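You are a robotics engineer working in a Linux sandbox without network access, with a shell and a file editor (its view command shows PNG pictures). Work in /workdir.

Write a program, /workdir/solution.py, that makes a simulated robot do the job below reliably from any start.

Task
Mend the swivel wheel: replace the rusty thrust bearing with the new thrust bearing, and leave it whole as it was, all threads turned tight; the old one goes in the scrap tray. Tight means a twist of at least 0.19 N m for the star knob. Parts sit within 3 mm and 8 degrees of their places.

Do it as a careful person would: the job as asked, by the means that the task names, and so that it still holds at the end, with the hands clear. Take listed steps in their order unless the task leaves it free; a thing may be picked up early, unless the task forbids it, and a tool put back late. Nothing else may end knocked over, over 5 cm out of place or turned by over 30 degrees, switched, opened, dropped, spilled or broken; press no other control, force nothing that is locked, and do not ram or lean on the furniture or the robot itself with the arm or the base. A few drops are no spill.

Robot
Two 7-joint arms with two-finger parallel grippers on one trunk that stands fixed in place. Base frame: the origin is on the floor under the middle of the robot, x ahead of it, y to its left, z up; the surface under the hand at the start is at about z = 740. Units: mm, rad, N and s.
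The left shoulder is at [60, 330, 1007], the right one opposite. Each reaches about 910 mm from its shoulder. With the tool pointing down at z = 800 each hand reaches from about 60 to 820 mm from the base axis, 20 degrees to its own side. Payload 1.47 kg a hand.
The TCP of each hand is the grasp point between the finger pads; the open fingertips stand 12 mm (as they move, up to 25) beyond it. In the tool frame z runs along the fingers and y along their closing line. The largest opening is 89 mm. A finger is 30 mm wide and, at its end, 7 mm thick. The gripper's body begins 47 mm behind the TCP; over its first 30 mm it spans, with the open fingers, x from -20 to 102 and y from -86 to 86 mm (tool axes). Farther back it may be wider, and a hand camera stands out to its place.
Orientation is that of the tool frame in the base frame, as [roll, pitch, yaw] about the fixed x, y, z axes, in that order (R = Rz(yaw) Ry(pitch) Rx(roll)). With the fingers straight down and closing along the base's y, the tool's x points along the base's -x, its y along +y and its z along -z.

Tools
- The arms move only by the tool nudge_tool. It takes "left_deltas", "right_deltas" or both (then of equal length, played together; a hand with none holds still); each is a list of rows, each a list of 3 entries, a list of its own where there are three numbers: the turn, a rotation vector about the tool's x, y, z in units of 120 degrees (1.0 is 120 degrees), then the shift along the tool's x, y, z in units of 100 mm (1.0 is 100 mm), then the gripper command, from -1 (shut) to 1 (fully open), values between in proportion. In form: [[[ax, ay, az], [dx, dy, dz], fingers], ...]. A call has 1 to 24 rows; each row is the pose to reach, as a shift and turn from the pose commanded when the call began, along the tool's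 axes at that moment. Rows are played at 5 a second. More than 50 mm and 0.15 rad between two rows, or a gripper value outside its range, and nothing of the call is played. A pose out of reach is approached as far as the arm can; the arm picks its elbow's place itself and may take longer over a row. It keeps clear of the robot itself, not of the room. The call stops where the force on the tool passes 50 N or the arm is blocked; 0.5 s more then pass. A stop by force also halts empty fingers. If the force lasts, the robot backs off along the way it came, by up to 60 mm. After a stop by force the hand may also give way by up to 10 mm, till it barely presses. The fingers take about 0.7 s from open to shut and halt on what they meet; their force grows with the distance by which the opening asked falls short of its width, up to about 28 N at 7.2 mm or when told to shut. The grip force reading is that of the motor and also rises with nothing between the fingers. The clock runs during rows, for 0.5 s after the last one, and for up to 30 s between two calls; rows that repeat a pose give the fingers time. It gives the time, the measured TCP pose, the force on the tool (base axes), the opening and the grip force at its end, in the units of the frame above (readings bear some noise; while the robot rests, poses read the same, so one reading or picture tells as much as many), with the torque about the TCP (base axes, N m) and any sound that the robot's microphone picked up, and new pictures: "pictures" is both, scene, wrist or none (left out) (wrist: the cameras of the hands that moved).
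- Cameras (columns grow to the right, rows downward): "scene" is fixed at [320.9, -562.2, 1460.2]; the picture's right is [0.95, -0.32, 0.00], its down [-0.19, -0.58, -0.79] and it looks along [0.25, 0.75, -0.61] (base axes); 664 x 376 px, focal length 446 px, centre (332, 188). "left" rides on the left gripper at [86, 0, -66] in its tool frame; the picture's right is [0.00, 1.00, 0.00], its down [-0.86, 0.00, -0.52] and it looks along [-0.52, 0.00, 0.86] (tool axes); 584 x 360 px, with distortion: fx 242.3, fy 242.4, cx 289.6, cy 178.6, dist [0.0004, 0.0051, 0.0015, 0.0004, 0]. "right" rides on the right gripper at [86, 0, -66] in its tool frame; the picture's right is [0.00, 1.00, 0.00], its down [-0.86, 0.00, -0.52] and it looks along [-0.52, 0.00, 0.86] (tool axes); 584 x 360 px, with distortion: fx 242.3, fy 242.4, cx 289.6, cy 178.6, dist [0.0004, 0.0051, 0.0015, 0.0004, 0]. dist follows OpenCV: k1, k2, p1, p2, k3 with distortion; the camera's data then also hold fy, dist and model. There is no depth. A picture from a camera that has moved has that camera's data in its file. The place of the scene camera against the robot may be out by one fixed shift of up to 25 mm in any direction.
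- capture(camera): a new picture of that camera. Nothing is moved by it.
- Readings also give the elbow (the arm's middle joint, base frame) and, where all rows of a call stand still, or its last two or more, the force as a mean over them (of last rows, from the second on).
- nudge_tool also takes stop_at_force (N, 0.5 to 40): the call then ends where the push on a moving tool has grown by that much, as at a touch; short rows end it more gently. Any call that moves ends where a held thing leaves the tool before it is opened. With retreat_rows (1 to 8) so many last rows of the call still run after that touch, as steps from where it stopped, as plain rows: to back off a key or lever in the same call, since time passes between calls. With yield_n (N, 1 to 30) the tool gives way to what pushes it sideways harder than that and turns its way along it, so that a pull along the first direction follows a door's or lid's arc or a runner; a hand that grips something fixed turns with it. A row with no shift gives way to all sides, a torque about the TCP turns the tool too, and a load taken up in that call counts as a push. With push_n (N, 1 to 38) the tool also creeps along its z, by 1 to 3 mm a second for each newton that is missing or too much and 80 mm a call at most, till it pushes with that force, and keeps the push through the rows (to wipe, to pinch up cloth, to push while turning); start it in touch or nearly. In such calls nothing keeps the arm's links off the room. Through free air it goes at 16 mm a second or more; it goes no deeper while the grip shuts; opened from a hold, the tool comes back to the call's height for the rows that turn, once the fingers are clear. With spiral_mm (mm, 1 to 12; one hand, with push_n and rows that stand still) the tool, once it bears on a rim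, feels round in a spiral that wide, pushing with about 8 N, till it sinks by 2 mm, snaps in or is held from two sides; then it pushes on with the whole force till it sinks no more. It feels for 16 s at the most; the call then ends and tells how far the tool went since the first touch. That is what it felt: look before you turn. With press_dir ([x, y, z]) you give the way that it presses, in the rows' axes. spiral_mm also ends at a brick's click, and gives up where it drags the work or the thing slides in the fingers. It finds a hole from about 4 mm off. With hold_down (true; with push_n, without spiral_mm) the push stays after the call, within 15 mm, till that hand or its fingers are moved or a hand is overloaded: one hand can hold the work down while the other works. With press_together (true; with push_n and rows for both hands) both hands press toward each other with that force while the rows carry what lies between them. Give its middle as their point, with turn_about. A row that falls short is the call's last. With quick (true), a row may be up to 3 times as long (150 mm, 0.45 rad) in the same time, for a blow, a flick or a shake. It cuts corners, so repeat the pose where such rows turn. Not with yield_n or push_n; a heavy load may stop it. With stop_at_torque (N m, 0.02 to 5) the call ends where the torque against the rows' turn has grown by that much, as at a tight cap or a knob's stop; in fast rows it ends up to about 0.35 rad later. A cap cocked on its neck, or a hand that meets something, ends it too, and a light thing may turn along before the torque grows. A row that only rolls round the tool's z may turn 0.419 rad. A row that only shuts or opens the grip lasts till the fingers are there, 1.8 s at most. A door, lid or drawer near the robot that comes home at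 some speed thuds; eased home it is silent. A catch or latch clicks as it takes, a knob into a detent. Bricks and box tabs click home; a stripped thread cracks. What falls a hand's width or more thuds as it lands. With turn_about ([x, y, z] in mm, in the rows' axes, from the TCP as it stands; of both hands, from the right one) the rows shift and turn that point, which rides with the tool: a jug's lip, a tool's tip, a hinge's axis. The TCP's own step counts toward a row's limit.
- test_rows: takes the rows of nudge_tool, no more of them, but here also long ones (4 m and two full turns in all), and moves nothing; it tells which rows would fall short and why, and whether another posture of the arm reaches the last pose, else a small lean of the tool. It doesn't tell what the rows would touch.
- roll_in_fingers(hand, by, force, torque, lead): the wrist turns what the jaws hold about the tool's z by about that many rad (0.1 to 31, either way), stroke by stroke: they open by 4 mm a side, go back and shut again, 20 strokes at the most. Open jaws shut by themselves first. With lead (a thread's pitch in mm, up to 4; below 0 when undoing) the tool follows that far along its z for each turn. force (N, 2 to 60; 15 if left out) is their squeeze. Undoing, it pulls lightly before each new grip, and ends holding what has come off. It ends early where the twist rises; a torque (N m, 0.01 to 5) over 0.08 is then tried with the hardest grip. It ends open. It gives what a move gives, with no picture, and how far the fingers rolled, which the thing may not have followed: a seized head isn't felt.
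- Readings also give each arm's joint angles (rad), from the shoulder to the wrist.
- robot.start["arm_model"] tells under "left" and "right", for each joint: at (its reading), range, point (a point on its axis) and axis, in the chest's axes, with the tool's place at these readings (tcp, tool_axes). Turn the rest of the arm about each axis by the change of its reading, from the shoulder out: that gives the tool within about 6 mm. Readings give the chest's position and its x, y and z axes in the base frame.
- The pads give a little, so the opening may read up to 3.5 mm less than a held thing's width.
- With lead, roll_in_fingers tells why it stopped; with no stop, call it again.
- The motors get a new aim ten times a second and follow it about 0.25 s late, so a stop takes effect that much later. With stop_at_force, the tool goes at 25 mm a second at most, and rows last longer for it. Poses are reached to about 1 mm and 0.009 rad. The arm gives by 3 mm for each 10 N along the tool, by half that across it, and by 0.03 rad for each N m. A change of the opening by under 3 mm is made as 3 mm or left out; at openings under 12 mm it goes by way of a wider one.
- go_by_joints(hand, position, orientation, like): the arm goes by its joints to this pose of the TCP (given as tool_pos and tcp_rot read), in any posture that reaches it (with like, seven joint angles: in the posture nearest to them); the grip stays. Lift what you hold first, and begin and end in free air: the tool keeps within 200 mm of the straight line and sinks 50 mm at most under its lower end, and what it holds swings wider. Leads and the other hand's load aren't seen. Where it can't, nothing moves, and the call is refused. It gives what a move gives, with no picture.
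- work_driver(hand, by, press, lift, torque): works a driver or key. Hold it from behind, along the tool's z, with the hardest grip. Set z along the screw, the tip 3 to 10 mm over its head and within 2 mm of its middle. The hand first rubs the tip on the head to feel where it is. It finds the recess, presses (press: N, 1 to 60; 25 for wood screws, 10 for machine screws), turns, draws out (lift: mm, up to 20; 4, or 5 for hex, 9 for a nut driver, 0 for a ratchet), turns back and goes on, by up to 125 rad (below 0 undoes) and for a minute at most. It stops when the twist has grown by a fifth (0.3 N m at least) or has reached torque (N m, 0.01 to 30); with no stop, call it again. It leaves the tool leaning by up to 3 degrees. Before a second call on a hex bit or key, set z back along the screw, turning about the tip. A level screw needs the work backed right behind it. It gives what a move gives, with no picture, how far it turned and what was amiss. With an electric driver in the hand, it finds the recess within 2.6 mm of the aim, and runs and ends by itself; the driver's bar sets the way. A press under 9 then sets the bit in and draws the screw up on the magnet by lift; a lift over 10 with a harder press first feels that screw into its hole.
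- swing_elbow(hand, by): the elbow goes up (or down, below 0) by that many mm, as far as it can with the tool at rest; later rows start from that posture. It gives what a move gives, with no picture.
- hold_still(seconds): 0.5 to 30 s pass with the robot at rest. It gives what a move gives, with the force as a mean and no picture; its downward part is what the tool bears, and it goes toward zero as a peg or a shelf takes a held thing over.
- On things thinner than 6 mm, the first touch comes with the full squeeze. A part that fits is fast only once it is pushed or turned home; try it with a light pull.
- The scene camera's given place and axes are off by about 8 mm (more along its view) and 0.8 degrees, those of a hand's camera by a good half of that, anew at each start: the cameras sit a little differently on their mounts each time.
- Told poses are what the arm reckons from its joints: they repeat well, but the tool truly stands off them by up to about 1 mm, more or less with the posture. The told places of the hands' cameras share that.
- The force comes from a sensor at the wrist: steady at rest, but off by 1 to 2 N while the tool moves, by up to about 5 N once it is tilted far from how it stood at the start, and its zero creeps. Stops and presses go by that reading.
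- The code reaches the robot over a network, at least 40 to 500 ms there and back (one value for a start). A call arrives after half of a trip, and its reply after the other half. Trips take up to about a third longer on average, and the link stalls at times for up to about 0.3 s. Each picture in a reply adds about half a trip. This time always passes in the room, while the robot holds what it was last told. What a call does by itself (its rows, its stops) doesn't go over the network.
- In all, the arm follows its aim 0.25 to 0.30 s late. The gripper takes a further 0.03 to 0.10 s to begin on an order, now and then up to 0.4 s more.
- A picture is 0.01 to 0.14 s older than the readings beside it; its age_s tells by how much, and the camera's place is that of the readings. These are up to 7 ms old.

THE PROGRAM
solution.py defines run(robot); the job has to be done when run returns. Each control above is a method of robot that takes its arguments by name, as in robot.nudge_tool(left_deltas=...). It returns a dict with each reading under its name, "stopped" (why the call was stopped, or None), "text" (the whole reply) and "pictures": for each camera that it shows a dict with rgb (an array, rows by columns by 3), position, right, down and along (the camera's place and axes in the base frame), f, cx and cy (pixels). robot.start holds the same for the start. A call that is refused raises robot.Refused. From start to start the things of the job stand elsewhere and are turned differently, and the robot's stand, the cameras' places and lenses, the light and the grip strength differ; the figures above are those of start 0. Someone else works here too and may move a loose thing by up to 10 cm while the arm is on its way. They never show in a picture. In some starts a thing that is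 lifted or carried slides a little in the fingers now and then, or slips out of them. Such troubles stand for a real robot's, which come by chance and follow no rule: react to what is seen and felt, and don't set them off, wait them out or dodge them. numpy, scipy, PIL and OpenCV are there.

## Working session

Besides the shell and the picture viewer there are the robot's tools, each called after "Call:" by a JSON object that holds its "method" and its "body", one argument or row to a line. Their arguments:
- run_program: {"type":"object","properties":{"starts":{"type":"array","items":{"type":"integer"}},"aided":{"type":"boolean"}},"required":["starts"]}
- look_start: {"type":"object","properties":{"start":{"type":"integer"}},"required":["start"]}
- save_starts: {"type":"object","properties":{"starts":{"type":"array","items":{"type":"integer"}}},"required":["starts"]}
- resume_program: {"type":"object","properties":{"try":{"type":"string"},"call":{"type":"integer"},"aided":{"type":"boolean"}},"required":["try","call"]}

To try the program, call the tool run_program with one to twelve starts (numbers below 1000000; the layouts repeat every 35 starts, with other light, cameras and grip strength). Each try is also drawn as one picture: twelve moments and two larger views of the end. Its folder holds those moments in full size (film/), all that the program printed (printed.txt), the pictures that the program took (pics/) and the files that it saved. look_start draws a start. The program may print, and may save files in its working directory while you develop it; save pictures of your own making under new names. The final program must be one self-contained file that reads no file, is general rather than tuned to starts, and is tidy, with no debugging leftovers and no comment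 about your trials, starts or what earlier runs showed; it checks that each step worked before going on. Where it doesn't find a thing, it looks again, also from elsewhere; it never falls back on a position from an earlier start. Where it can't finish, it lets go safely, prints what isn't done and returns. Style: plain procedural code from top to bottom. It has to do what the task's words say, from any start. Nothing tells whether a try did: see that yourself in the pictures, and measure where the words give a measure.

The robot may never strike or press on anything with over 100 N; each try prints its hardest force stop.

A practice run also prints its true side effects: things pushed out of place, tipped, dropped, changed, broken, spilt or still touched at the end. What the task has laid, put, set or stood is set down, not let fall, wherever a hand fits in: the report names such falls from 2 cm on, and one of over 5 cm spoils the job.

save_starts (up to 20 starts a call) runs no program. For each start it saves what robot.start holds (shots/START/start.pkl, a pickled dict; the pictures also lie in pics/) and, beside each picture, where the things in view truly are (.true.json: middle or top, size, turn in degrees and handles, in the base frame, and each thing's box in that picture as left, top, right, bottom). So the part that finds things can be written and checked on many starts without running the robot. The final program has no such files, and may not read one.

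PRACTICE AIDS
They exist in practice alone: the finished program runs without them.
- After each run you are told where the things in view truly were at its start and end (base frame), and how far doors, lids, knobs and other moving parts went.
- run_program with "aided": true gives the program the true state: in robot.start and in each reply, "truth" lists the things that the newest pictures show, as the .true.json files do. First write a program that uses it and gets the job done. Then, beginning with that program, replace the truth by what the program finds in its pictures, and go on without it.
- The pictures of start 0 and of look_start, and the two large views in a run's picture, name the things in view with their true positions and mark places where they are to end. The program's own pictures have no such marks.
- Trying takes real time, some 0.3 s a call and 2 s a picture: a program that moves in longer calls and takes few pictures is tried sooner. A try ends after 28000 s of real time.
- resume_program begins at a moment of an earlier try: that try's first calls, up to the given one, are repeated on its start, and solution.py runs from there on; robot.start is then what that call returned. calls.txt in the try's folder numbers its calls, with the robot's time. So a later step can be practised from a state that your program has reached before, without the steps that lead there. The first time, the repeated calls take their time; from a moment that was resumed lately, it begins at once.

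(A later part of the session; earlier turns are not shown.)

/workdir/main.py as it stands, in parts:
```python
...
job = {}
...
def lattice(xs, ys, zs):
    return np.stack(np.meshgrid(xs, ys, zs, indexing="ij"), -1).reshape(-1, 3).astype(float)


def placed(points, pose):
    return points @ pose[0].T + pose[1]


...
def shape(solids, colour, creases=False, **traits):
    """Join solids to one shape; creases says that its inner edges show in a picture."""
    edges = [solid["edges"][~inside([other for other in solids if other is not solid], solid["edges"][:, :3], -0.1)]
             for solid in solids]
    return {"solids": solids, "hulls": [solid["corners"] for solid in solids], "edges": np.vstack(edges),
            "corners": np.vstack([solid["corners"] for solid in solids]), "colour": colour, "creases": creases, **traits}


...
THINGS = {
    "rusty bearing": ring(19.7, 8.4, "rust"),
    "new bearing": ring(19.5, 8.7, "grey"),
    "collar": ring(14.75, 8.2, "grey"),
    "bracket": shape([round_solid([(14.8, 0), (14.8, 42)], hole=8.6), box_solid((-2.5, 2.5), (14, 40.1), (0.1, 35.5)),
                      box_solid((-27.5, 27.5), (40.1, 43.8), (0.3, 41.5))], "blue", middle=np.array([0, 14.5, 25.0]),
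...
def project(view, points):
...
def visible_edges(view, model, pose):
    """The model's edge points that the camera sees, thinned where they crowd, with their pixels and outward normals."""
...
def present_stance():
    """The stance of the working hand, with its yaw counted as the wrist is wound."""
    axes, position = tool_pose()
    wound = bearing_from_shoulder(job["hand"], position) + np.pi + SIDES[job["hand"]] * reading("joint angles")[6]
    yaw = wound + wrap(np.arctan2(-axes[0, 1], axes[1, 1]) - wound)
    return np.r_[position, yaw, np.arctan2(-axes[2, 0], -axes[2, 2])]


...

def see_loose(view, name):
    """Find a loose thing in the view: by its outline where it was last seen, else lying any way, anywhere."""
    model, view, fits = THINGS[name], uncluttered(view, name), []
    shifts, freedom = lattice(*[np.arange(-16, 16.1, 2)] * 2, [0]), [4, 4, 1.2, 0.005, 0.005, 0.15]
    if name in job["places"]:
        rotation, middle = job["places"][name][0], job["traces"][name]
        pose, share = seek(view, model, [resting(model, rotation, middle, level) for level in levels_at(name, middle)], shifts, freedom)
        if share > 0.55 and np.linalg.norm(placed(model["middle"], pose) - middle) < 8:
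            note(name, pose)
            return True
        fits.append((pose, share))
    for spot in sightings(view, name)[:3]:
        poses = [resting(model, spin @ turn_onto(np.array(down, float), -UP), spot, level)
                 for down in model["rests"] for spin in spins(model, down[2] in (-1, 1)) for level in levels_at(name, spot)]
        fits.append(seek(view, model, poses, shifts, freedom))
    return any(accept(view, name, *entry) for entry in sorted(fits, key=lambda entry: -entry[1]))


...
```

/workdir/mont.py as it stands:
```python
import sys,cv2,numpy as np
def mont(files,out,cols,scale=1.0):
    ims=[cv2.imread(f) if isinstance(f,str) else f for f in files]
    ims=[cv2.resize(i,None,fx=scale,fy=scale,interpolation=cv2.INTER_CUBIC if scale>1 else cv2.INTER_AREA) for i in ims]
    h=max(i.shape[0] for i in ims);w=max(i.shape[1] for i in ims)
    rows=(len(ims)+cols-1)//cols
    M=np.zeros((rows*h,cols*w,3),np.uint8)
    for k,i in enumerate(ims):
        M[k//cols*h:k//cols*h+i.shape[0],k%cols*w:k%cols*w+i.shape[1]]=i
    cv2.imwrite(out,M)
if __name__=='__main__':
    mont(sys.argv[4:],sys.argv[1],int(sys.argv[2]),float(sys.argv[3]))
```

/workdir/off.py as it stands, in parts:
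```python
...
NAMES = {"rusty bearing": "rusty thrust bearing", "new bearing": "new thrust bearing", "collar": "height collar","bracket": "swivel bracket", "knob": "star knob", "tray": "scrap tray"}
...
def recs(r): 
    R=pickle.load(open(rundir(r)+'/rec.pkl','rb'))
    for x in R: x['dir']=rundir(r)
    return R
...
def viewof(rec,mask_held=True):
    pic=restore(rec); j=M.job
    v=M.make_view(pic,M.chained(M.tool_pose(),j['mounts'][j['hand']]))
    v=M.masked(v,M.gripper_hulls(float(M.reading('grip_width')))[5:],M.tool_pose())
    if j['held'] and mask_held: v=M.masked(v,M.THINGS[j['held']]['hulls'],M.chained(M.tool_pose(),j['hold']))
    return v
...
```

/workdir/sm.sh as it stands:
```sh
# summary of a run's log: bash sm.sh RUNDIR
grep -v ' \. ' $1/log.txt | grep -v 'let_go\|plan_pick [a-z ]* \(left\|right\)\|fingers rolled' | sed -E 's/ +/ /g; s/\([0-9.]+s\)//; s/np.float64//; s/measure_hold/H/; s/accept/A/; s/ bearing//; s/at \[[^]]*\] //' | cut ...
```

```bash
cd /workdir
for s in 104 110 116; do echo "=== $s"; grep -n "!! .* slipped" -B6 -A1 runs/018_start$s/log.txt | sed -E 's/ +/ /g; s/q \[[^]]*\]//' | cut -c1-210 | head -24; done
```

```text
=== 104
59- 38 250.6 = measure_hold knob [0.9, 0.91, 0.69] mid [-0.1 -0.2 16.9] up 0.00 at [573.2 96.8 973.1] tilt 1 ERR [-1.8 -3.2 2.1] ttilt 0 (0.6s)
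60- 38 250.6 put ('knob', 'table')
61- 39 252.8 . l 2 [541.3 99.0 992.4 y311 l0.01] w 44.5 F [ 0. 0. -0.5]  Tz -0.01 
62- 40 253.8 . l 1 [523.8 98.9 982.2 y307 l0.01] w 44.5 F [0.2 0.1 0.2]  Tz -0.01 
63- 41 254.6 . l 7 [518.7 98.7 976.1 y307 l0.01] w 0.0 F [-0.2 0.1 0.8]  Tz -0.02 STOP stopped in row 1 (left hand): the held thing left the tool; the commanded pose is now the measured one 
64- 41 254.6 TEXT left joints allow a turn about the tool's z of: [5.76, -0.349] | heard: thud, thud | stopped in row 1 (left hand): the held thing left the tool; the commanded pose is now the measured one
65: 41 254.6 !! put the knob slipped out of the fingers
66- 41 254.6 back_off 
--
83- 50 271.3 = note knob at [416. 155.8 755.4] tilt 180 ERR [ 1. -2.2 2.4] ttilt 180 [0.83] (0.0s)
84- 50 271.3 = plan_pick knob left [414.7 158.0 772.2 y-138 l0.45] w 45.5 (0.4s)
85- 51 272.8 . l 1 [414.7 157.6 812.2 y222 l0.45] w 63.5 F [-0.4 -0.2 -0.2]  Tz 0.04 
86- 52 275.6 . l 10 {'stop_at_force': 7} [414.6 158.5 772.0 y222 l0.45] w 63.5 F [0. 0.3 0.4]  Tz 0.04 
87- 53 277.2 . l 1 [414.8 158.1 772.1 y222 l0.45] w 43.5 F [-0.7 0.4 -0.2]  Tz 0.06 
88- 54 278.8 . l 9 {'stop_at_force': 10} [414.9 158.3 794.2 y222 l0.44] w 22.8 F [0. 0.3 0.4]  Tz 0.03 STOP stopped in row 5 (left hand): the held thing left the tool; the commanded pose is now the measured one
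89: 54 278.8 !! pick the knob slipped out of the fingers
90- 54 278.8 back_off 
=== 110
214-134 414.2 . l 9 {'stop_at_force': 10} [430.4 159.1 817.2 y181 l-0.00] w 58.8 F [-0.5 -0.1 -2.4]  Tz -0.02 
215-135 415.1 . l 1 {'pictures': 'wrist'} [430.5 159.1 817.4 y181 l-0.00] w 58.8 F [-0.1 -0.1 -2.5]  Tz -0.02 
216-135 415.1 = measure_hold bracket [0.86, 0.86, 0.86] mid [-0.1 -0.1 12.3] up 0.00 at [430.2 159.3 801.1] tilt 0 ERR [-0.8 0.3 0.1] ttilt 0 (0.1s)
217-135 415.1 put ('bracket', 'stem')
218-136 416.2 . l 1 [430.3 159.4 820.3 y181 l-0.00] w 58.8 F [-0.1 0.1 -2.8]  Tz -0.03 
219-137 417.8 . l 9 [507.6 121.1 901.7 y180 l0.00] w 0.0 F [-0.3 0.1 0.1]  Tz -0.02 STOP stopped in row 5 (left hand): the held thing left the tool; the commanded pose is now the measured one 
220:137 417.8 !! put the bracket slipped out of the fingers
221-137 417.8 back_off 
=== 116
247-145 433.9 . r 1 [429.8 100.4 777.1 y181 l-0.01] w 59.2 F [-0.3 -0.2 -0.7]  Tz -0.01 
248-146 436.4 . r 9 {'stop_at_force': 10} [429.0 100.2 817.0 y181 l-0.01] w 59.2 F [-0.7 -0.3 -3.4]  Tz 0.00 
249-147 437.2 . r 1 {'pictures': 'wrist'} [429.1 100.3 817.5 y181 l-0.01] w 59.2 F [-0.4 -0.1 -3.1]  Tz 0.00 
250-147 437.2 = measure_hold bracket [0.87, 0.87, 0.87] mid [ 0.1 -0.1 11.8] up -0.01 at [429.1 100.5 801.7] tilt 0 ERR [-0.9 0.5 -0.3] ttilt 0 (0.1s)
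251-147 437.2 put ('bracket', 'stem')
252-148 439.1 . r 9 [494.2 72.2 887.8 y181 l-0.01] w 0.0 F [-0.7 -0.1 -0.6]  Tz 0.01 STOP stopped in row 4 (right hand): the held thing left the tool; the commanded pose is now the measured one 
253:148 439.1 !! put the bracket slipped out of the fingers
254-148 439.1 back_off 
```

```bash
cd /workdir && grep -n "!! .* reach" -B8 -A12 runs/018_start101/log.txt | sed -E 's/ +/ /g' | cut -c1-230 | head -90
```

```text
142- 87 326.5 . r 1 [622.1 1.5 897.3 y345 l0.60] w 38.5 F [0.2 0.6 0.5] q [ 0.3 0.5 0.4 1.7 -1. 0.8] Tz -0.06 
143- 88 330.7 . r 18 {'stop_at_force': 10} [622.1 1.3 987.1 y345 l0.60] w 38.5 F [ 0.1 0.4 -0.2] q [ 0.3 0.4 0.5 1.7 -0.8 0.9] Tz -0.06 
144- 89 331.5 . r 1 {'pictures': 'wrist'} [622.1 1.5 986.8 y345 l0.60] w 38.5 F [ 0.1 0.3 -0.3] q [ 0.3 0.4 0.5 1.7 -0.8 0.9] Tz -0.06 
145- 89 331.5 = measure_hold rusty bearing [0.55, 0.51, 0.5] mid [11.1 -0. 22.4] up 0.60 at [625.5 0.6 962.1] tilt 0 ERR [0.5 0.6 1.1] ttilt 0 (0.1s)
146- 89 331.5 put ('rusty bearing', 'tray')
147- 90 334.5 . r 7 [623.8 -46.7 985.7 y301 l0.60] w 38.5 F [ 0.1 0.2 -0.1] q [ 0.5 0.6 0.3 1.2 -0.8 1.5] Tz -0.03 
148- 91 336.5 . r 9 [622.9 -86.6 980.1 y266 l0.60] w 38.5 F [ 0.3 0.1 -0.2] q [ 0.6 1.1 0.1 0.4 -0.6 2. ] Tz -0.03 
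149- 91 336.5 TEXT right hand out of reach, approached as far as the arm can: row 6 (row 6: the arm is stretched; short by 3.0 mm and 0.052 rad) | right joints allow a turn about the tool's z of: [4.189, -2.094]
150: 91 336.5 !! put the arm doesn't reach that far
151- 91 336.5 back_off 
152- 92 338.5 . r 5 {'stop_at_force': 10} [620.9 -86.6 987.6 y266 l0.60] w 38.5 F [ 0.2 0.3 -0.1] q [ 0.6 1.1 0.1 0.4 -0.6 2. ] Tz -0.02 
153- 92 338.5 TEXT right hand out of reach, approached as far as the arm can: row 3 (row 3: the arm is stretched; short by 5.0 mm and 0.0 rad) | right joints allow a turn about the tool's z of: [4.189, -1.92]
154- 92 338.5 put ('rusty bearing', 'tray')
155- 93 339.4 . r 4 [619.9 -87.5 986.4 y265 l0.60] w 38.5 F [ 0.2 0.2 -0.3] q [ 0.6 1.1 0.1 0.4 -0.6 2. ] Tz -0.03 
156- 93 339.4 TEXT right hand out of reach, approached as far as the arm can: row 1 (row 1: the arm is stretched; short by 5.0 mm and 0.087 rad) | right joints allow a turn about the tool's z of: [4.189, -1.92]
157: 93 339.4 !! put the arm doesn't reach that far
158- 93 339.4 back_off 
159- 94 340.6 . r 5 {'stop_at_force': 10} [618.6 -88.2 994.1 y266 l0.60] w 38.5 F [ 0.2 0.2 -0.3] q [ 0.6 1.1 0.1 0.4 -0.6 2.1] Tz -0.02 
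160- 94 340.6 TEXT right hand out of reach, approached as far as the arm can: row 3 (row 3: the arm is stretched; short by 5.0 mm and 0.0 rad) | right joints allow a turn about the tool's z of: [4.189, -1.92]
161- 94 340.6 put ('rusty bearing', 'tray')
162- 95 341.6 . r 24 [617.8 -89.8 993.6 y265 l0.59] w 38.5 F [ 0.2 0. -0.2] q [ 0.6 1.1 0.1 0.4 -0.6 2. ] Tz -0.03 
163- 95 341.6 TEXT right hand out of reach, approached as far as the arm can: row 1 (row 1: the arm is stretched; short by 6.0 mm and 0.105 rad) | right joints allow a turn about the tool's z of: [4.189, -2.094]
164- 96 342.5 . r 24 [616.7 -91.5 992.5 y263 l0.59] w 38.5 F [0.3 0.2 0. ] q [ 0.6 1. -0.2 0.5 -0.3 2. ] Tz -0.03 
165- 96 342.5 TEXT right hand out of reach, approached as far as the arm can: row 1 (row 1: the arm is stretched; short by 6.0 mm and 0.105 rad) | right joints allow a turn about the tool's z of: [4.189, -2.094]
166- 97 343.3 . r 24 [615.9 -92.4 991.2 y263 l0.59] w 38.5 F [0. 0.3 0.2] q [ 0.6 1. -0.2 0.5 -0.3 2. ] Tz -0.02 
167- 97 343.3 TEXT right hand out of reach, approached as far as the arm can: row 1 (row 1: the arm is stretched; short by 6.0 mm and 0.105 rad) | right joints allow a turn about the tool's z of: [4.189, -2.094]
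168- 98 344.1 . r 24 [615.3 -94.0 989.0 y262 l0.59] w 38.5 F [ 0.1 -0.2 -0.3] q [ 0.6 1.1 -0.2 0.4 -0.3 2. ] Tz -0.02 
169- 98 344.1 TEXT right hand out of reach, approached as far as the arm can: row 1 (row 1: the arm is stretched; short by 6.0 mm and 0.105 rad) | right joints allow a turn about the tool's z of: [4.189, -2.094]
170- 99 345.0 . r 24 [613.7 -94.7 988.0 y261 l0.59] w 38.5 F [ 0.2 0. -0.1] q [ 0.7 1. -0.3 0.5 -0.2 2. ] Tz -0.02 
171- 99 345.0 TEXT right hand out of reach, approached as far as the arm can: row 1 (row 1: the arm is stretched; short by 5.0 mm and 0.087 rad) | right joints allow a turn about the tool's z of: [4.189, -2.094]
172-100 345.8 . r 24 [613.7 -96.0 987.1 y260 l0.59] w 38.5 F [ 0.3 0.1 -0.2] q [ 0.7 1.1 -0.3 0.4 -0.2 2. ] Tz -0.03 
173-100 345.8 TEXT right hand out of reach, approached as far as the arm can: row 1 (row 1: the arm is stretched; short by 6.0 mm and 0.105 rad) | right joints allow a turn about the tool's z of: [4.189, -2.094]
174-101 346.6 . r 24 [613.4 -97.7 985.7 y259 l0.59] w 38.5 F [ 0.2 0.2 -0.2] q [ 0.7 1.1 -0.3 0.4 -0.2 2. ] Tz -0.02 
175-101 346.6 TEXT right hand out of reach, approached as far as the arm can: row 1 (row 1: the arm is stretched; short by 6.0 mm and 0.105 rad) | right joints allow a turn about the tool's z of: [4.189, -2.094]
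176-102 347.4 . r 24 [612.5 -98.5 985.5 y259 l0.59] w 38.5 F [ 0.3 0.1 -0.1] q [ 0.7 1.1 -0.3 0.4 -0.2 2. ] Tz -0.03 
177-102 347.4 TEXT right hand out of reach, approached as far as the arm can: row 1 (row 1: the arm is stretched; short by 7.0 mm and 0.105 rad) | right joints allow a turn about the tool's z of: [4.189, -2.094]
178:102 347.4 !! put the arm doesn't reach that far
179-102 347.4 back_off 
180-103 348.4 . r 5 {'stop_at_force': 10} [611.5 -98.8 989.6 y259 l0.59] w 38.5 F [ 0.2 0.1 -0.1] q [ 0.7 1.1 -0.4 0.4 -0.1 2. ] Tz -0.02 
181-103 348.4 TEXT right hand out of reach, approached as far as the arm can: row 2 (row 2: the arm is stretched; short by 4.0 mm and 0.0 rad) | right joints allow a turn about the tool's z of: [4.189, -2.094]
182-103 348.4 put ('rusty bearing', 'tray')
183-104 349.7 . r 2 [614.4 -134.0 971.9 y249 l0.54] w 38.5 F [ 0.4 -0.2 -0.1] q [ 0.7 0.9 -0.5 0.7 0. 1.9] Tz -0.04 
184-105 351.5 . r 5 [622.9 -214.7 878.3 y229 l0.47] w 38.5 F [ 0.3 0.1 -0.4] q [ 0.6 0.9 -0.6 1.1 0.1 1.6] Tz -0.02 
185-106 352.6 . r 2 [623.6 -225.6 833.7 y225 l0.45] w 38.5 F [ 0.1 -0.3 -0.8] q [ 0.6 0.9 -0.5 1.2 0.2 1.5] Tz -0.02 
186-107 353.4 . r 1 {'pictures': 'wrist'} [623.6 -225.7 833.9 y225 l0.45] w 38.5 F [ 0.3 0. -0.2] q [ 0.6 0.9 -0.5 1.2 0.2 1.5] Tz -0.02 
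187-107 353.4 = measure_hold rusty bearing [0.64, 0.65, 0.66] mid [11.1 -0.1 22.3] up 0.60 at [ 623.7 -225.5 809. ] tilt 9 ERR [ 0.7 -0.5 1. ] ttilt 9 (0.1s)
188-107 353.4 = note tray at [ 628.8 -224.6 767.5] tilt 0 ERR [3.8 0.4 1.5] ttilt 0 [0.46, 0.01] (0.0s)
189-107 353.4 = accept tray True share 0.46 col 0.49 (0.0s)
190-108 355.6 . r 5 [628.3 -224.8 835.5 y195 l0.45] w 38.5 F [ 0.7 -0.1 0. ] q [ 0.5 1. -0.5 1. 0.4 1.7] Tz -0.02 
--
270-157 432.7 . r 8 {'stop_at_force': 3} [625.4 16.1 974.4 y179 l0.01] w 58.8 F [ 0.2 0. -2.2] q [ 0.8 0.8 -0.6 0.9 0.4 1.5] Tz 0.00 
271-158 435.1 . r 9 {'stop_at_force': 10} [625.3 14.9 961.4 y180 l0.01] w 58.8 F [ 0.2 0.2 -2.2] q [ 0.9 0.8 -0.6 1. 0.5 1.5] Tz -0.01 
272-159 440.5 . r 24 {'stop_at_force': 8} [625.4 14.8 914.6 y180 l-0.00] w 58.8 F [-0.1 0. 0.6] q [ 0.9 0.8 -0.6 1.1 0.5 1.3] Tz -0.01 
273-160 441.7 . r 3 {'stop_at_force': 8} [625.5 14.8 914.6 y180 l-0.00] w 58.8 F [-2.2 -1.1 7.2] q [ 0.9 0.8 -0.6 1.1 0.5 1.3] Tz -0.01 
274-160 441.7 let_go 
275-160 441.7 = note bracket at [625.5 14.8 898.6] tilt 0 ERR [-0.5 -0.2 0.6] ttilt 0 [] (0.0s)
276-161 443.3 . r 1 [625.4 14.7 914.7 y180 l0.00] w 72.8 F [0.2 0. 0.5] q [ 0.9 0.8 -0.6 1.1 0.5 1.3] Tz -0.01 
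277-162 445.9 . r 10 {'stop_at_force': 10} [625.3 13.9 953.3 y180 l0.01] w 72.3 F [ 0.2 -0.2 0.3] q [ 0.9 0.8 -0.6 1. 0.4 1.4] Tz -0.01 
278:162 445.9 !! put the arm doesn't reach that far
279-162 445.9 back_off 
280-162 445.9 let_go 
281-163 446.9 . r 1 [625.3 13.9 953.6 y180 l0.01] w 86.3 F [0.3 0. 0.4] q [ 0.9 0.8 -0.6 1. 0.4 1.4] Tz -0.01 
282-164 448.5 . r 5 {'stop_at_force': 10} [625.0 13.9 973.6 y180 l0.01] w 86.3 F [0.3 0. 0.5] q [ 0.8 0.8 -0.6 0.9 0.4 1.5] Tz -0.01 
283-164 448.5 find ('bracket',)
284-165 452.1 . r 14 [638.3 -40.5 992.8 y105 l0.30] w 86.3 F [ 0.3 -0.3 0.2] q [ 0.8 0.7 -0.7 1.1 0.7 1.5] Tz 0.00 
285-166 452.9 . r 1 {'pictures': 'wrist'} [638.2 -40.4 992.9 y105 l0.30] w 86.3 F [0.3 0. 0.5] q [ 0.8 0.7 -0.7 1.1 0.7 1.5] Tz 0.00 
286-166 452.9 = note bracket at [626.4 14.2 899.5] tilt 0 ERR [0.4 0.2 1.5] ttilt 0 [0.86, 0.86] (0.0s)
287-166 452.9 = accept bracket True share 0.86 col 0.68 (0.0s)
288-166 452.9 transfer ('collar', 'stem')
289-166 452.9 pick ('collar', 'stem')
290-166 452.9 = plan_pick collar right [440.0 100.2 768.8 y-255 l0.00] w 29.5 (0.8s)
```

```bash
cd /workdir && bash sm.sh runs/018_start101 130 | tail -32 | head -22; echo; bash sm.sh runs/018_start104 135 | grep -v "A [a-z]* True" | sed -n 14,120p
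```

```text
170 459.2 = note collar tilt 0 ERR [0.8 0.4 1.5] ttilt 0 [0.86] 
173 465.0 !! pick the fingers missed the collar
173 465.0 back_off 
175 467.8 find ('collar',)
178 471.1 = note collar tilt 0 ERR [ 0.3 -0.2 1.2] ttilt 0 [0.92, 0.34, 0.28] 
178 471.1 = A collar True share 0.92 col 0.47 
178 471.1 pick ('collar', 'stem')
180 475.7 = note collar tilt 0 ERR [0.4 0.1 1.5] ttilt 0 [0.77] 
185 484.4 = H collar [0.65, 0.66, 0.74] mid [-0.2 -0.1 21.6] up 0.00 tilt 0 ERR [0.2 0.2 1.3] ttilt 0 
185 484.4 put ('collar', 'stem')
191 491.0 = H collar [0.66, 0.69, 0.73] mid [-0.2 -0.1 21.6] up 0.00 tilt 0 ERR [0.5 0. 1. ] ttilt 0 
196 498.7 = note collar tilt 0 ERR [0.4 0.2 0.9] ttilt 0 [] 
199 503.1 = note collar tilt 0 ERR [0.6 0.2 1.6] ttilt 0 [0.77, 0.76] 
199 503.1 = A collar True share 0.77 col 0.60 
199 503.1 transfer ('knob', 'stem')
199 503.1 pick ('knob', 'stem')
202 507.9 = note knob tilt 0 ERR [-0.8 0.7 0.9] ttilt 0 [0.85] 
207 517.0 = H knob [0.87, 0.95, 0.95] mid [-0.1 0.1 14.4] up 0.01 tilt 0 ERR [-1.1 -0.4 1. ] ttilt 1 
207 517.0 put ('knob', 'stem')
211 526.8 = H knob [0.82, 0.86, 0.86] mid [-0. -0. 14.4] up 0.00 tilt 0 ERR [ 0.1 -0.6 0.2] ttilt 1 
214 531.3 start_thread 
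223 547.3 = start_thread True 

 27 44.8 transfer ('knob', 'table')
 27 44.8 unscrew 
 38 250.6 = H knob [0.9, 0.91, 0.69] mid [-0.1 -0.2 16.9] up 0.00 tilt 1 ERR [-1.8 -3.2 2.1] ttilt 0 
 38 250.6 put ('knob', 'table')
 41 254.6 TEXT left joints allow a turn about the tool's z of: [5.76, -0.349] | heard: thud, thud | stopped in row 1 (left hand): the h
 41 254.6 !! put the knob slipped out of the fingers
 41 254.6 back_off 
 43 257.8 find ('knob',)
 45 260.3 = A knob False share 0.03 col 0.12 tilt 0 ERR [157.9 -59.6 194.1] ttilt 180 
 48 264.9 = note knob tilt 180 ERR [ 1.1 -3. 2.2] ttilt 180 [0.08, 0.83, 0.07, 0.19] 
 48 264.9 pick ('knob', 'table')
 50 271.3 = note knob tilt 180 ERR [ 1. -2.2 2.4] ttilt 180 [0.83] 
 54 278.8 !! pick the knob slipped out of the fingers
 54 278.8 back_off 
 56 282.0 find ('knob',)
 58 284.9 = note knob tilt 180 ERR [ 0.9 -2.9 2.1] ttilt 180 [0.92, 0.2, 0.2] 
 58 284.9 pick ('knob', 'table')
 60 289.6 = note knob tilt 180 ERR [ 1.3 -2.1 2.3] ttilt 180 [0.83] 
 65 299.3 = H knob [0.77, 0.53, 0.7] mid [10. 0. 21.2] up -2.69 tilt 179 ERR [ 0.5 -1.5 1.3] ttilt 180 
 65 299.3 put ('knob', 'table')
 70 307.7 = H knob [0.8, 0.79, 0.69] mid [10. 0.6 21.2] up -2.69 tilt 94 ERR [1.4 1.9 0.7] ttilt 93 
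 73 313.7 = note knob tilt 94 ERR [2. 0.9 0.1] ttilt 93 [] 
 76 318.7 = note knob tilt 94 ERR [1.6 1.1 3.9] ttilt 90 [0.48, 0.31, 0.0] 
 76 318.7 pick ('knob', 'table')
 80 326.9 = note knob tilt 56 ERR [4.9 0.3 1.6] ttilt 90 [0.28, 0.38] 
 82 332.3 = A knob False share 0.31 col 0.79 tilt 56 ERR [6.5 0.7 1.6] ttilt 90 
 82 332.3 = A knob False share 0.16 col 0.40 tilt 56 ERR [ 139.6 -183. 13.6] ttilt 90 
 82 332.3 = A knob False share 0.09 col 0.96 tilt 56 ERR [-6.1 55.9 1.5] ttilt 90 
 82 332.3 find ('knob',)
 84 335.8 = note knob tilt 90 ERR [2.8 1.5 3.2] ttilt 90 [0.09, 0.52, 0.16, 0.46] 
 87 343.2 = note knob tilt 90 ERR [14. 8.3 3.2] ttilt 90 [0.33, 0.4] 
 92 355.6 = note knob tilt 90 ERR [4.1 3.6 3.1] ttilt 90 [0.38, 0.22, 0.34, 0.14] 
 94 358.9 = A knob False share 0.35 col 0.58 tilt 56 ERR [ 135.8 -217.7 13.4] ttilt 90 
 94 358.9 = A knob False share 0.34 col 0.94 tilt 90 ERR [1.3 5.6 3.3] ttilt 90 
 94 358.9 = A knob False share 0.32 col 0.96 tilt 56 ERR [-5.7 15.1 1.4] ttilt 90 
 94 358.9 = A knob False share 0.17 col 0.89 tilt 56 ERR [-12. 51. 1.5] ttilt 90 
 94 358.9 find ('knob',)
 96 363.0 = note knob tilt 56 ERR [ 187.3 -296.9 13.9] ttilt 90 [0.17, 0.37, 0.13, 0.23] 
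 98 368.8 = A knob False share 0.14 col 0.77 tilt 56 ERR [ 178.1 -285. 13.7] ttilt 90 
 98 368.8 find ('knob',)
100 371.7 = A knob False share 0.31 col 0.98 tilt 56 ERR [ 132. -264.5 13.6] ttilt 90 
100 371.7 = A knob False share 0.21 col 0.15 tilt 90 ERR [ 250. -263. 15.2] ttilt 90 
100 371.7 = A knob False share 0.08 col 0.24 tilt 56 ERR [ 237.4 -160.3 13.5] ttilt 90 
102 377.2 = A knob False share 0.00 col 0.02 tilt 0 ERR [194.1 -1.7 185.1] ttilt 90 
106 384.3 = note knob tilt 56 ERR [4. 2.2 1.9] ttilt 90 [0.05, 0.35, 0.21, 0.62] 
106 384.3 !! pick the knob doesn't stay in one place
106 384.3 back_off 
108 388.6 find ('knob',)
110 391.0 = A knob False share 0.30 col 0.99 tilt 90 ERR [ 3.4 23.5 3. ] ttilt 90 
110 391.0 = A knob False share 0.28 col 0.79 tilt 56 ERR [ 235.9 -290.8 15.2] ttilt 90 
110 391.0 = A knob False share 0.23 col 0.38 tilt 56 ERR [ 142.4 -173.4 13.7] ttilt 90 
112 395.9 = A knob False share 0.00 col 0.02 tilt 0 ERR [194.1 -1.7 185.1] ttilt 90 
116 402.9 = note knob tilt 56 ERR [3.4 2.1 1.7] ttilt 90 [0.06, 0.6, 0.38, 0.17] 
116 402.9 pick ('knob', 'table')
118 408.6 = A knob False share 0.29 col 0.63 tilt 56 ERR [-2.2 4.6 1.5] ttilt 90 
118 408.6 = A knob False share 0.20 col 0.99 tilt 90 ERR [56.1 68.2 3.1] ttilt 90 
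118 408.6 find ('knob',)
120 412.2 = A knob False share 0.29 col 0.38 tilt 56 ERR [ 141. -179.4 13.5] ttilt 90 
122 416.6 = A knob False share 0.17 col 0.06 tilt 0 ERR [194.9 -2.6 185.1] ttilt 90 
130 429.9 = A knob False share 0.33 col 0.26 tilt 90 ERR [ 246.5 -198.8 16.4] ttilt 90 
130 429.9 = A knob False share 0.23 col 0.66 tilt 56 ERR [ 146.9 -197.8 13.4] ttilt 90 
130 429.9 = A knob False share 0.13 col 0.44 tilt 90 ERR [292.6 -60. 15.2] ttilt 90 
138 442.7 = A knob False share 0.16 col 0.92 tilt 56 ERR [ 9.2 39.8 1.5] ttilt 90 
143 450.3 = A knob False share 0.03 col 0.53 tilt 56 ERR [270.1 256.6 13.5] ttilt 90 
155 471.9 = A knob False share 0.24 col 0.10 tilt 56 ERR [75.8 37.7 13.6] ttilt 90 
155 471.9 = A knob False share 0.17 col 0.32 tilt 180 ERR [ 160.7 -183.2 6.6] ttilt 90 
155 471.9 = A knob False share 0.14 col 0.48 tilt 56 ERR [ 232. -195.8 14.8] ttilt 90 
168 492.6 = A knob False share 0.23 col 0.68 tilt 90 ERR [237.8 -7.7 15. ] ttilt 90 
168 492.6 = A knob False share 0.11 col 0.08 tilt 90 ERR [254.6 567. 3.3] ttilt 90 
182 520.4 = note knob tilt 56 ERR [2. 4.6 1.4] ttilt 90 [0.11, 0.54, 0.44, 0.36] 
188 530.7 = note knob tilt 90 ERR [2.6 1.5 3.3] ttilt 90 [0.24, 0.2, 0.2, 0.48] 
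191 538.6 = note knob tilt 0 ERR [-1.3 0.5 -6.5] ttilt 90 [0.29, 0.38] 
191 538.6 transfer ('collar', 'table')
191 538.6 pick ('collar', 'table')
195 545.5 = note collar tilt 0 ERR [-0.9 -2. 2.4] ttilt 0 [0.8, 0.82] 
200 554.7 = H collar [0.58, 0.56, 0.59] mid [-0.4 0. 21.4] up 0.00 tilt 0 ERR [-0.1 -1.9 2.3] ttilt 0 
200 554.7 put ('collar', 'table')
204 561.5 = H collar [0.65, 0.62, 0.73] mid [-0.4 0. 21.6] up 0.00 tilt 1 ERR [-0.5 -1.2 2.6] ttilt 0 
207 567.7 = note collar tilt 0 ERR [-1.2 -1.3 2.2] ttilt 0 [] 
210 572.6 = note collar tilt 0 ERR [-1.4 -1.7 2.2] ttilt 0 [0.79] 
210 572.6 transfer ('bracket', 'table')
210 572.6 pick ('bracket', 'table')
215 579.7 = note bracket tilt 0 ERR [-0.8 -1.6 2.2] ttilt 0 [0.91, 0.92] 
220 590.3 = H bracket [0.83, 0.87, 0.88] mid [-0.2 0.1 20. ] up 0.00 tilt 0 ERR [-0.8 -2.1 1.5] ttilt 0 
220 590.3 put ('bracket', 'table')
224 596.3 = H bracket [0.88, 0.9, 0.9] mid [-0.3 0.1 20.2] up 0.00 tilt 0 ERR [-1.1 -1.3 0.4] ttilt 0 
227 602.6 = note bracket tilt 0 ERR [-0.1 -0.5 1.2] ttilt 0 [] 
230 607.5 = note bracket tilt 0 ERR [-1.2 -0.7 1.3] ttilt 0 [0.86] 
230 607.5 transfer ('rusty', 'tray')
230 607.5 pick ('rusty', 'tray')
235 616.4 = note rusty tilt 0 ERR [-1.1 -2. 2.3] ttilt 0 [0.77, 0.81] 
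240 628.3 = H rusty [0.68, 0.67, 0.74] mid [-12.3 -0. 21.7] up -0.78 tilt 0 ERR [-0.7 -2.2 2.6] ttilt 0 
240 628.3 put ('rusty', 'tray')
244 634.2 = H rusty [0.71, 0.72, 0.76] mid [-12.8 -0. 22.1] up -0.78 tilt 0 ERR [-1.8 -2.4 2. ] ttilt 0 
244 634.2 = note tray tilt 0 ERR [-4. -4.4 1.4] ttilt 0 [0.82] 
247 641.0 = note rusty tilt 0 ERR [-1.5 -2.4 2.1] ttilt 0 [] 
250 646.0 = note tray tilt 0 ERR [-3.1 -3.8 -0.5] ttilt 0 [0.87] 
251 647.0 = note rusty tilt 0 ERR [-1.7 -2.6 -0.5] ttilt 0 [0.7] 
251 647.0 transfer ('new', 'stem')
251 647.0 pick ('new', 'stem')
257 657.0 = note new tilt 0 ERR [ 0. -1.8 2.3] ttilt 0 [0.74] 
262 665.9 = H new [0.66, 0.66, 0.66] mid [12.1 0.2 21.3] up 0.30 tilt 1 ERR [-0.3 -1.4 2.7] ttilt 1 
262 665.9 put ('new', 'stem')
267 672.5 = H new [0.73, 0.74, 0.76] mid [12.1 0.1 21.3] up 0.30 tilt 0 ERR [-1.1 -2.1 2.8] ttilt 0 
273 686.5 = note new tilt 1 ERR [-0.6 -1.6 2.5] ttilt 1 [] 
276 691.4 = note new tilt 0 ERR [-0.5 -1.9 2.4] ttilt 0 [0.66, 0.7] 
276 691.4 transfer ('bracket', 'stem')
```

```bash
cd /workdir && cat off.py; cat t16.py; sed -n '/plan_pick collar right \[440.0 100.2 768.8 y-255/,+8p' runs/018_start101/log.txt | sed -E 's/ +/ /g' | cut -c1-200 | head -12; ls runs/018_start104/pics | sed -n 20,50p | tr '\n' ' '
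```

```text
"""offline helpers for rec.pkl"""
import main as M, pickle, json, numpy as np, cv2, glob
from mont import mont
np.set_printoptions(precision=1,suppress=True,linewidth=200)
NAMES = {"rusty bearing": "rusty thrust bearing", "new bearing": "new thrust bearing", "collar": "height collar","bracket": "swivel bracket", "knob": "star knob", "tray": "scrap tray"}
def rundir(r): return sorted(glob.glob(f'runs/{r}*'))[0]
def recs(r): 
    R=pickle.load(open(rundir(r)+'/rec.pkl','rb'))
    for x in R: x['dir']=rundir(r)
    return R
def loadpic(d,n,cam):
    calls=[int(l.split()[0]) for l in open(d+'/log.txt') if "'pictures': 'wrist'" in l]
    files=sorted((f[:-4] for f in glob.glob(d+'/pics/*.png') if 'scene' not in f and '/000_' not in f),key=lambda f:int(f.split('/')[-1].split('_')[0]))
    f=files[calls.index(n)]
    c=json.load(open(f+'.json')); c['rgb']=cv2.imread(f+'.png')[...,::-1].copy(); return c
def restore(rec):
    import copy
    M.job.clear(); M.job.update({'missed stances':[],**copy.deepcopy(rec['job'])})
    pic=loadpic(rec['dir'],*rec['pic'])
    M.job['now']['pictures']={rec['pic'][1]:pic}
    return pic
def viewof(rec,mask_held=True):
    pic=restore(rec); j=M.job
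    v=M.make_view(pic,M.chained(M.tool_pose(),j['mounts'][j['hand']]))
    v=M.masked(v,M.gripper_hulls(float(M.reading('grip_width')))[5:],M.tool_pose())
    if j['held'] and mask_held: v=M.masked(v,M.THINGS[j['held']]['hulls'],M.chained(M.tool_pose(),j['hold']))
    return v
def centre(name,pose):
    c=M.placed(M.THINGS[name]['corners'],pose); return (c.min(0)+c.max(0))/2
def truepose(rec,name,rot=np.eye(3)):
    t=rec['truth'].get(NAMES[name])
    if not t: return None
    return rot,np.array(t['centre'])-centre(name,(rot,np.zeros(3)))
def draw(view,items,size=420,pad=18,gamma=0.7,text=''):
    px=[M.visible_edges(view,m,p)[1] for m,p,*_ in items]
    a=np.vstack(px); H,W=view['free'].shape
    x0,y0=np.clip(a.min(0)-pad,0,[W-20,H-20]).astype(int); x1,y1=np.clip(a.max(0)+pad,[x0+10,y0+10],[W,H]).astype(int)
    k=size/max(x1-x0,y1-y0)
    im=(255*(view['rgb'][y0:y1,x0:x1,::-1]/255)**gamma).astype(np.uint8)
    im=cv2.resize(im,None,fx=k,fy=k,interpolation=cv2.INTER_CUBIC)
    for p,it,col in zip(px,items,[(0,255,0),(0,0,255),(255,0,0)]):
        if len(it)>2 and not it[2]: continue
        for u,v in p: cv2.circle(im,(int((u-x0+.5)*k),int((v-y0+.5)*k)),1,col,-1)
    cv2.putText(im,text,(3,14),0,0.45,(255,255,255))
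    return im
"""replay see_* records"""
from off import *
import sys
sk=M.seek; S=[]
def seek(*a): r=sk(*a); S.append(round(r[1],2)); return r
M.seek=seek
for d in sorted(glob.glob(f'runs/{sys.argv[1]}*')):
  seen=set()
  for cur in recs(d[5:]):
    if cur['f']=='measure_hold': continue
    v=viewof(cur); S.clear(); n=cur['args'][0]; r=getattr(M,cur['f'])(v,n)
    t=cur['truth'].get(NAMES[n]); p=M.job['places'].get(n)
    e=centre(n,p)-t['centre'] if t and r else None
    flag='' if (e is not None and np.abs(e).max()<4) else ' <<<<'
    if flag or len(sys.argv)>2 and sys.argv[2] in n+'all': print(d[5:],cur['pic'][0],cur['f'][4:],n,r,S,f"col {M.colour_share(v,M.THINGS[n],p):.2f}" if r else '',e,flag)
166 452.9 = plan_pick collar right [440.0 100.2 768.8 y-255 l0.00] w 29.5 (0.8s)
167 455.6 . r 4 [555.9 18.5 972.5 y105 l0.18] w 47.6 F [0.1 0.2 0.4] q [ 1.1 0.5 -0.8 1.5 0.6 1.3] Tz -0.01 
168 456.6 . r 2 [529.1 36.3 946.1 y105 l0.13] w 47.6 F [ 0.1 -0.1 0.6] q [ 1.3 0.5 -0.8 1.6 0.6 1.2] Tz -0.01 
169 458.4 . r 6 [440.3 100.4 813.2 y105 l-0.00] w 47.6 F [ 0.2 -0.3 0.4] q [ 1.5 0.7 -0.7 1.8 0.5 0.9] Tz 0.00 
170 459.2 . r 1 {'pictures': 'wrist'} [440.0 100.6 813.4 y105 l-0.00] w 47.6 F [ 0.2 -0.1 0.4] q [ 1.5 0.7 -0.7 1.8 0.5 0.9] Tz 0.00 
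170 459.2 = note collar at [439.8 100.4 747.5] tilt 0 ERR [0.8 0.4 1.5] ttilt 0 [0.86] (0.0s)
170 459.2 = plan_pick collar right [439.8 100.4 768.7 y-255 l0.00] w 29.5 (0.9s)
171 461.0 . r 1 [440.4 100.7 808.9 y105 l0.01] w 47.6 F [0.3 0.1 0.6] q [ 1.5 0.7 -0.7 1.8 0.6 0.9] Tz -0.01 
172 463.8 . r 11 {'stop_at_force': 7} [439.1 99.4 767.8 y105 l-0.00] w 47.6 F [ 0.2 -0.4 0.2] q [ 1.4 0.8 -0.7 1.8 0.6 0.9] Tz 0.00 
024_left.png 026_left.json 026_left.png 034_left.json 034_left.png 049_left.json 049_left.png 056_left.json 056_left.png 060_left.json 060_left.png 062_left.json 062_left.png 071_left.json 071_left.png 073_left.json 073_left.png 079_left.json 079_left.png 084_left.json 084_left.png 091_left.json 091_left.png 095_left.json 095_left.png 098_left.json 098_left.png 100_left.json 100_left.png 103_left.json 103_left.png 
```

```bash
cd /workdir && sed -n '/^172  *463.8/,+3p' runs/018_start101/log.txt | sed -E 's/ +/ /g' | cut -c1-200; cat > t19.py <<'E'
from off import *
import sys
R=[r for r in recs(sys.argv[1]) if r['f']=='see_loose' and r['args'][0]==sys.argv[2]]
want=[int(a) for a in sys.argv[3:]]
ims=[]
for r in R:
    if r['pic'][0] not in want: continue
    want.remove(r['pic'][0])
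    v=viewof(r); n=r['args'][0]
    t=r['truth'][NAMES[n]]
    ok=M.see_loose(v,n)
    c=np.array(t['centre'],float)
    p=M.job['places'].get(n,(np.eye(3),c))
    px=M.project(v,c); x0,y0=np.clip(px-70,0,[584-140,360-140]).astype(int)
    im=(255*(v['rgb'][y0:y0+140,x0:x0+140,::-1]/255)**0.6).astype(np.uint8); im=cv2.resize(im,None,fx=2.2,fy=2.2,interpolation=cv2.INTER_CUBIC)
    for u,w in M.visible_edges(v,M.THINGS[n],p)[1]: cv2.circle(im,(int((u-x0+.5)*2.2),int((w-y0+.5)*2.2)),1,(0,255,0),-1)
    cv2.putText(im,f"{r['pic'][0]} {ok}",(3,14),0,0.45,(255,255,255)); ims.append(im)
    print(r['pic'],{k:t[k] for k in t if k in('centre','size','tilt','turn')})
while len(ims)%4: ims.append(np.zeros_like(ims[0]))
cv2.imwrite('v/a.png',np.vstack([np.hstack(ims[i:i+4]) for i in range(0,len(ims),4)]))
E
python t19.py 018_start104 knob 76 80 82 84 87 92 106 191
```

```text
172 463.8 . r 11 {'stop_at_force': 7} [439.1 99.4 767.8 y105 l-0.00] w 47.6 F [ 0.2 -0.4 0.2] q [ 1.4 0.8 -0.7 1.8 0.6 0.9] Tz 0.00 
173 465.0 . r 1 [439.2 99.4 768.1 y106 l-0.00] w 0.0 F [ 0.2 -0.1 0.4] q [ 1.4 0.8 -0.7 1.8 0.6 0.8] Tz -0.01 
173 465.0 !! pick the fingers missed the collar
173 465.0 back_off 
(76, 'left') {'centre': [381.0, 101.0, 762.0], 'size': [46.0, 44.0, 26.0], 'tilt': 90}
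(80, 'left') {'centre': [381.0, 101.0, 762.0], 'size': [46.0, 44.0, 26.0], 'tilt': 90}
(82, 'left') {'centre': [381.0, 101.0, 762.0], 'size': [46.0, 44.0, 26.0], 'tilt': 90}
(84, 'left') {'centre': [381.0, 101.0, 762.0], 'size': [46.0, 44.0, 26.0], 'tilt': 90}
(87, 'left') {'centre': [381.0, 101.0, 762.0], 'size': [46.0, 44.0, 26.0], 'tilt': 90}
(92, 'left') {'centre': [381.0, 101.0, 762.0], 'size': [46.0, 44.0, 26.0], 'tilt': 90}
(106, 'left') {'centre': [381.0, 101.0, 762.0], 'size': [46.0, 44.0, 26.0], 'tilt': 90}
(191, 'left') {'centre': [381.0, 101.0, 762.0], 'size': [46.0, 44.0, 26.0], 'tilt': 90}
```

View /workdir/v/a.png

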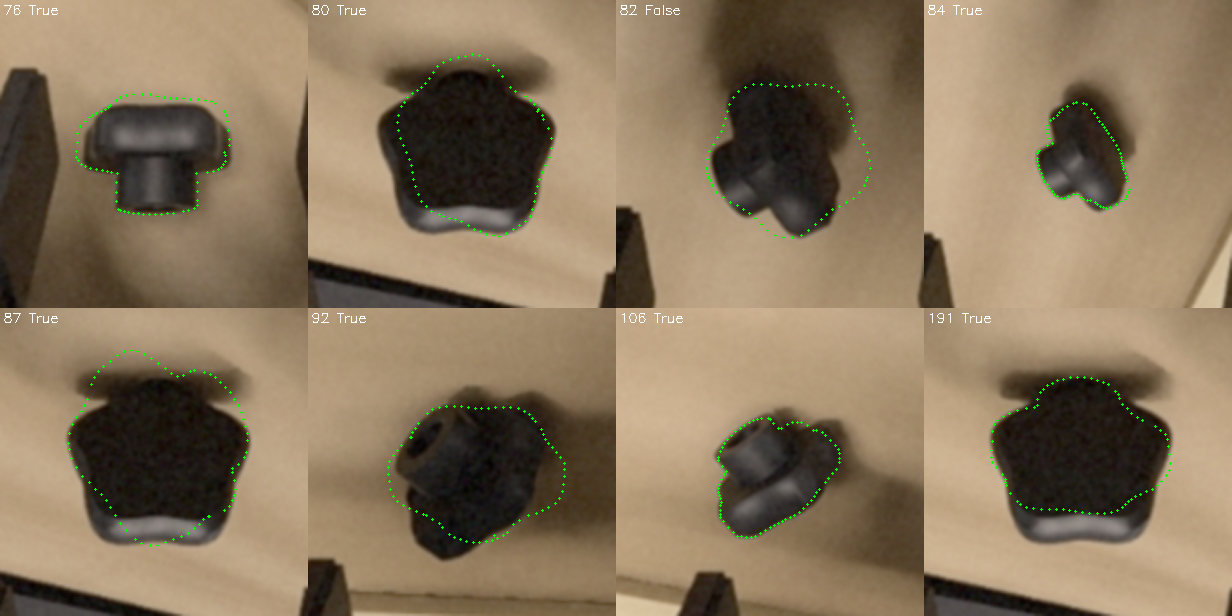

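```bash
cd /workdir
python - <<'E'
from off import *
R=recs('018_start120')
seen={}
for r in R:
    for k,t in r['truth'].items(): seen.setdefault(k,t)
for k,t in seen.items(): print(k,{a:b for a,b in t.items() if a not in('name','box')})
for i,r in enumerate(R): 
    M.job.clear(); M.job.update(r['job']); s=M.present_stance()
    print(i,r['f'][:7],r['args'][:1],r['pic'][0],np.round(s[:3]),round(np.degrees(s[3])),round(s[4],2),end=' | ')
E
```

```text
new thrust bearing {'centre': [559.0, 235.0, 758.0], 'size': [40.0, 40.0, 12.0], 'yaw': -29.0, 'tilt': 0, 'foot_top_z': [752.0, 764.0]}
swivel bracket {'centre': [575.0, 65.0, 898.0], 'size': [59.0, 56.0, 42.0], 'yaw': -90.0, 'tilt': 0, 'foot_top_z': [877.0, 919.0]}
height collar {'centre': [575.0, 50.0, 925.0], 'size': [30.0, 30.0, 12.0], 'yaw': -90.0, 'tilt': 0, 'foot_top_z': [919.0, 931.0]}
star knob {'centre': [575.0, 50.0, 945.0], 'size': [46.0, 44.0, 26.0], 'yaw': -90.0, 'tilt': 0, 'foot_top_z': [932.0, 958.0]}
rusty thrust bearing {'centre': [575.0, 50.0, 871.0], 'size': [40.0, 40.0, 12.0], 'yaw': -90.0, 'tilt': 0, 'foot_top_z': [865.0, 877.0]}
scrap {'top': [575.0, -175.0, 756.0], 'size': [114.0, 114.0], 'yaw': -90.0}
scrap tray {'centre': [575.0, -175.0, 766.0], 'size': [120.0, 120.0, 28.0], 'yaw': -90.0, 'tilt': 0, 'foot_top_z': [752.0, 780.0]}
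swivel wheel fork {'centre': [575.0, 18.0, 848.0], 'size': [116.0, 58.0, 192.0], 'yaw': -90.0, 'tilt': 0, 'foot_top_z': [752.0, 944.0]}
swivel wheel kit board {'centre': [615.0, 50.0, 800.0], 'size': [640.0, 300.0, 120.0], 'yaw': -90.0, 'tilt': 0, 'foot_top_z': [740.0, 860.0]}
swivel wheel leaflet {'centre': [898.0, 23.0, 873.0], 'size': [420.0, 193.0, 265.0], 'yaw': -86.0, 'tilt': 0, 'foot_top_z': [740.0, 1005.0]}
0 see_loo ['tray'] 19 [ 577. -181.  938.] 165 -0.3 | 1 see_loo ['new bearing'] 24 [570. 240. 838.] 165 0.0 | 2 measure [False] 36 [575.  51. 998.] 311 -0.01 | 3 measure [False] 40 [390.  61. 827.] 285 -0.0 | 4 see_loo ['knob'] 46 [390.  60. 826.] 285 -0.0 | 5 see_on_ ['collar'] 49 [575.  51. 991.] 285 0.0 | 6 measure [False] 54 [575.  52. 987.] 285 0.0 | 7 measure [False] 57 [390. -39. 813.] 270 -0.0 | 8 see_loo ['collar'] 63 [390. -40. 813.] 270 -0.0 | 9 see_on_ ['bracket'] 68 [576.  65. 960.] 181 0.0 | 10 measure [False] 73 [575.  65. 992.] 180 0.0 | 11 measure [False] 76 [391. 160. 824.] 180 0.0 | 12 see_loo ['bracket'] 82 [391. 160. 823.] 180 0.0 | 13 see_on_ ['rusty bearing'] 87 [570.  45. 941.] 225 -0.78 | 14 measure [False] 92 [570.  45. 985.] 225 -0.78 | 15 measure [False] 96 [ 569. -175.  831.] 195 -0.78 | 16 see_loo ['tray'] 96 [ 569. -175.  831.] 195 -0.78 | 17 measure [False] 98 [ 567. -179.  830.] 210 -0.78 | 18 see_loo ['tray'] 98 [ 567. -179.  830.] 210 -0.78 | 19 measure [False] 100 [ 564. -180.  832.] 195 -0.79 | 20 see_loo ['tray'] 100 [ 564. -180.  832.] 195 -0.79 | 21 see_loo ['tray'] 106 [ 566. -178.  832.] 195 -0.78 | 22 see_loo ['rusty bearing'] 107 [ 566. -178.  832.] 195 -0.78 | 23 see_loo ['new bearing'] 112 [558. 236. 824.] 195 -0.0 | 24 measure [False] 117 [559. 235. 820.] 195 -0.0 | 25 measure [False] 121 [576.  51. 981.] 195 0.0 |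 26 see_on_ ['new bearing'] 130 [575.  50. 945.] 195 -0.0 | 27 see_loo ['bracket'] 134 [390. 160. 823.] 180 -0.0 | 28 measure [False] 139 [390. 160. 817.] 180 -0.0 | 29 measure [False] 144 [575.  65. 994.] 180 -0.0 | 30 see_on_ ['bracket'] 153 [575.  66. 958.] 180 0.0 | 31 see_loo ['collar'] 157 [390. -41. 813.] 180 0.0 | 32 measure [False] 162 [391. -40. 807.] 180 -0.0 | 33 measure [False] 166 [576.  51. 982.] 180 -0.01 | 34 see_on_ ['collar'] 174 [576.  50. 990.] 180 -0.0 | 35 see_loo ['knob'] 178 [391.  60. 819.] 187 0.01 | 36 measure [False] 183 [390.  61. 813.] 188 -0.01 | 37 measure [False] 188 [575.  51. 990.] 285 -0.01 | 38 see_on_ ['knob'] 202 [ 576.   49. 1001.] 34 0.0 | 39 see_on_ ['knob'] 217 [576.  51. 995.] 149 -0.0 | 
```

```bash
cd /workdir && cat > t20.py <<'E'
from off import *
import sys
def show(items,boxes,size=620):
    ims=[]
    for run,call in items:
        r=[r for r in recs(run) if r['pic'][0]==call][0]
        v=viewof(r); st=M.job['stack']
        t=[x for x in recs(run) if 'rusty thrust bearing' in x['truth']][0]['truth']['rusty thrust bearing']['centre']
        px=M.project(v,M.placed(M.lattice((-40,40),(-110,35),(-113,5)),st))
        x0,y0=np.clip(px.min(0)-10,0,[560,340]).astype(int); x1,y1=np.clip(px.max(0)+10,[x0+20,y0+20],[584,360]).astype(int)
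        k=min(size/(x1-x0),460/(y1-y0))
        im=cv2.resize((255*(v['rgb'][y0:y1,x0:x1,::-1]/255)**0.55).astype(np.uint8),None,fx=k,fy=k,interpolation=cv2.INTER_CUBIC)
        for b,col in zip(boxes,[(0,255,0),(255,255,0),(0,0,255),(255,0,255),(0,255,255)]*3):
            P=(M.project(v,M.placed(b,st))-[x0,y0]+.5)*k
            for i in range(8):
                for j in (1,2,4):
                    if not i&j: cv2.line(im,tuple(P[i].astype(int)),tuple(P[i+j].astype(int)),col,1)
        c=np.zeros((460,size,3),np.uint8); c[:im.shape[0],:im.shape[1]]=im[:460,:size]; ims.append(c)
    cv2.imwrite('v/a.png',np.vstack([np.hstack(ims[i:i+2]) for i in range(0,len(ims),2)]))
if __name__=='__main__':
    show([('018_start120',92),('018_start120',130),('018_start113',[r for r in recs('018_start113') if r['args'][:1]==['new bearing']][0]['pic'][0]),('018_start120',19)],[M.lattice((-29,29),(-90,26),(-113,0))])
E
python t20.py
```

```text
(no output)
```

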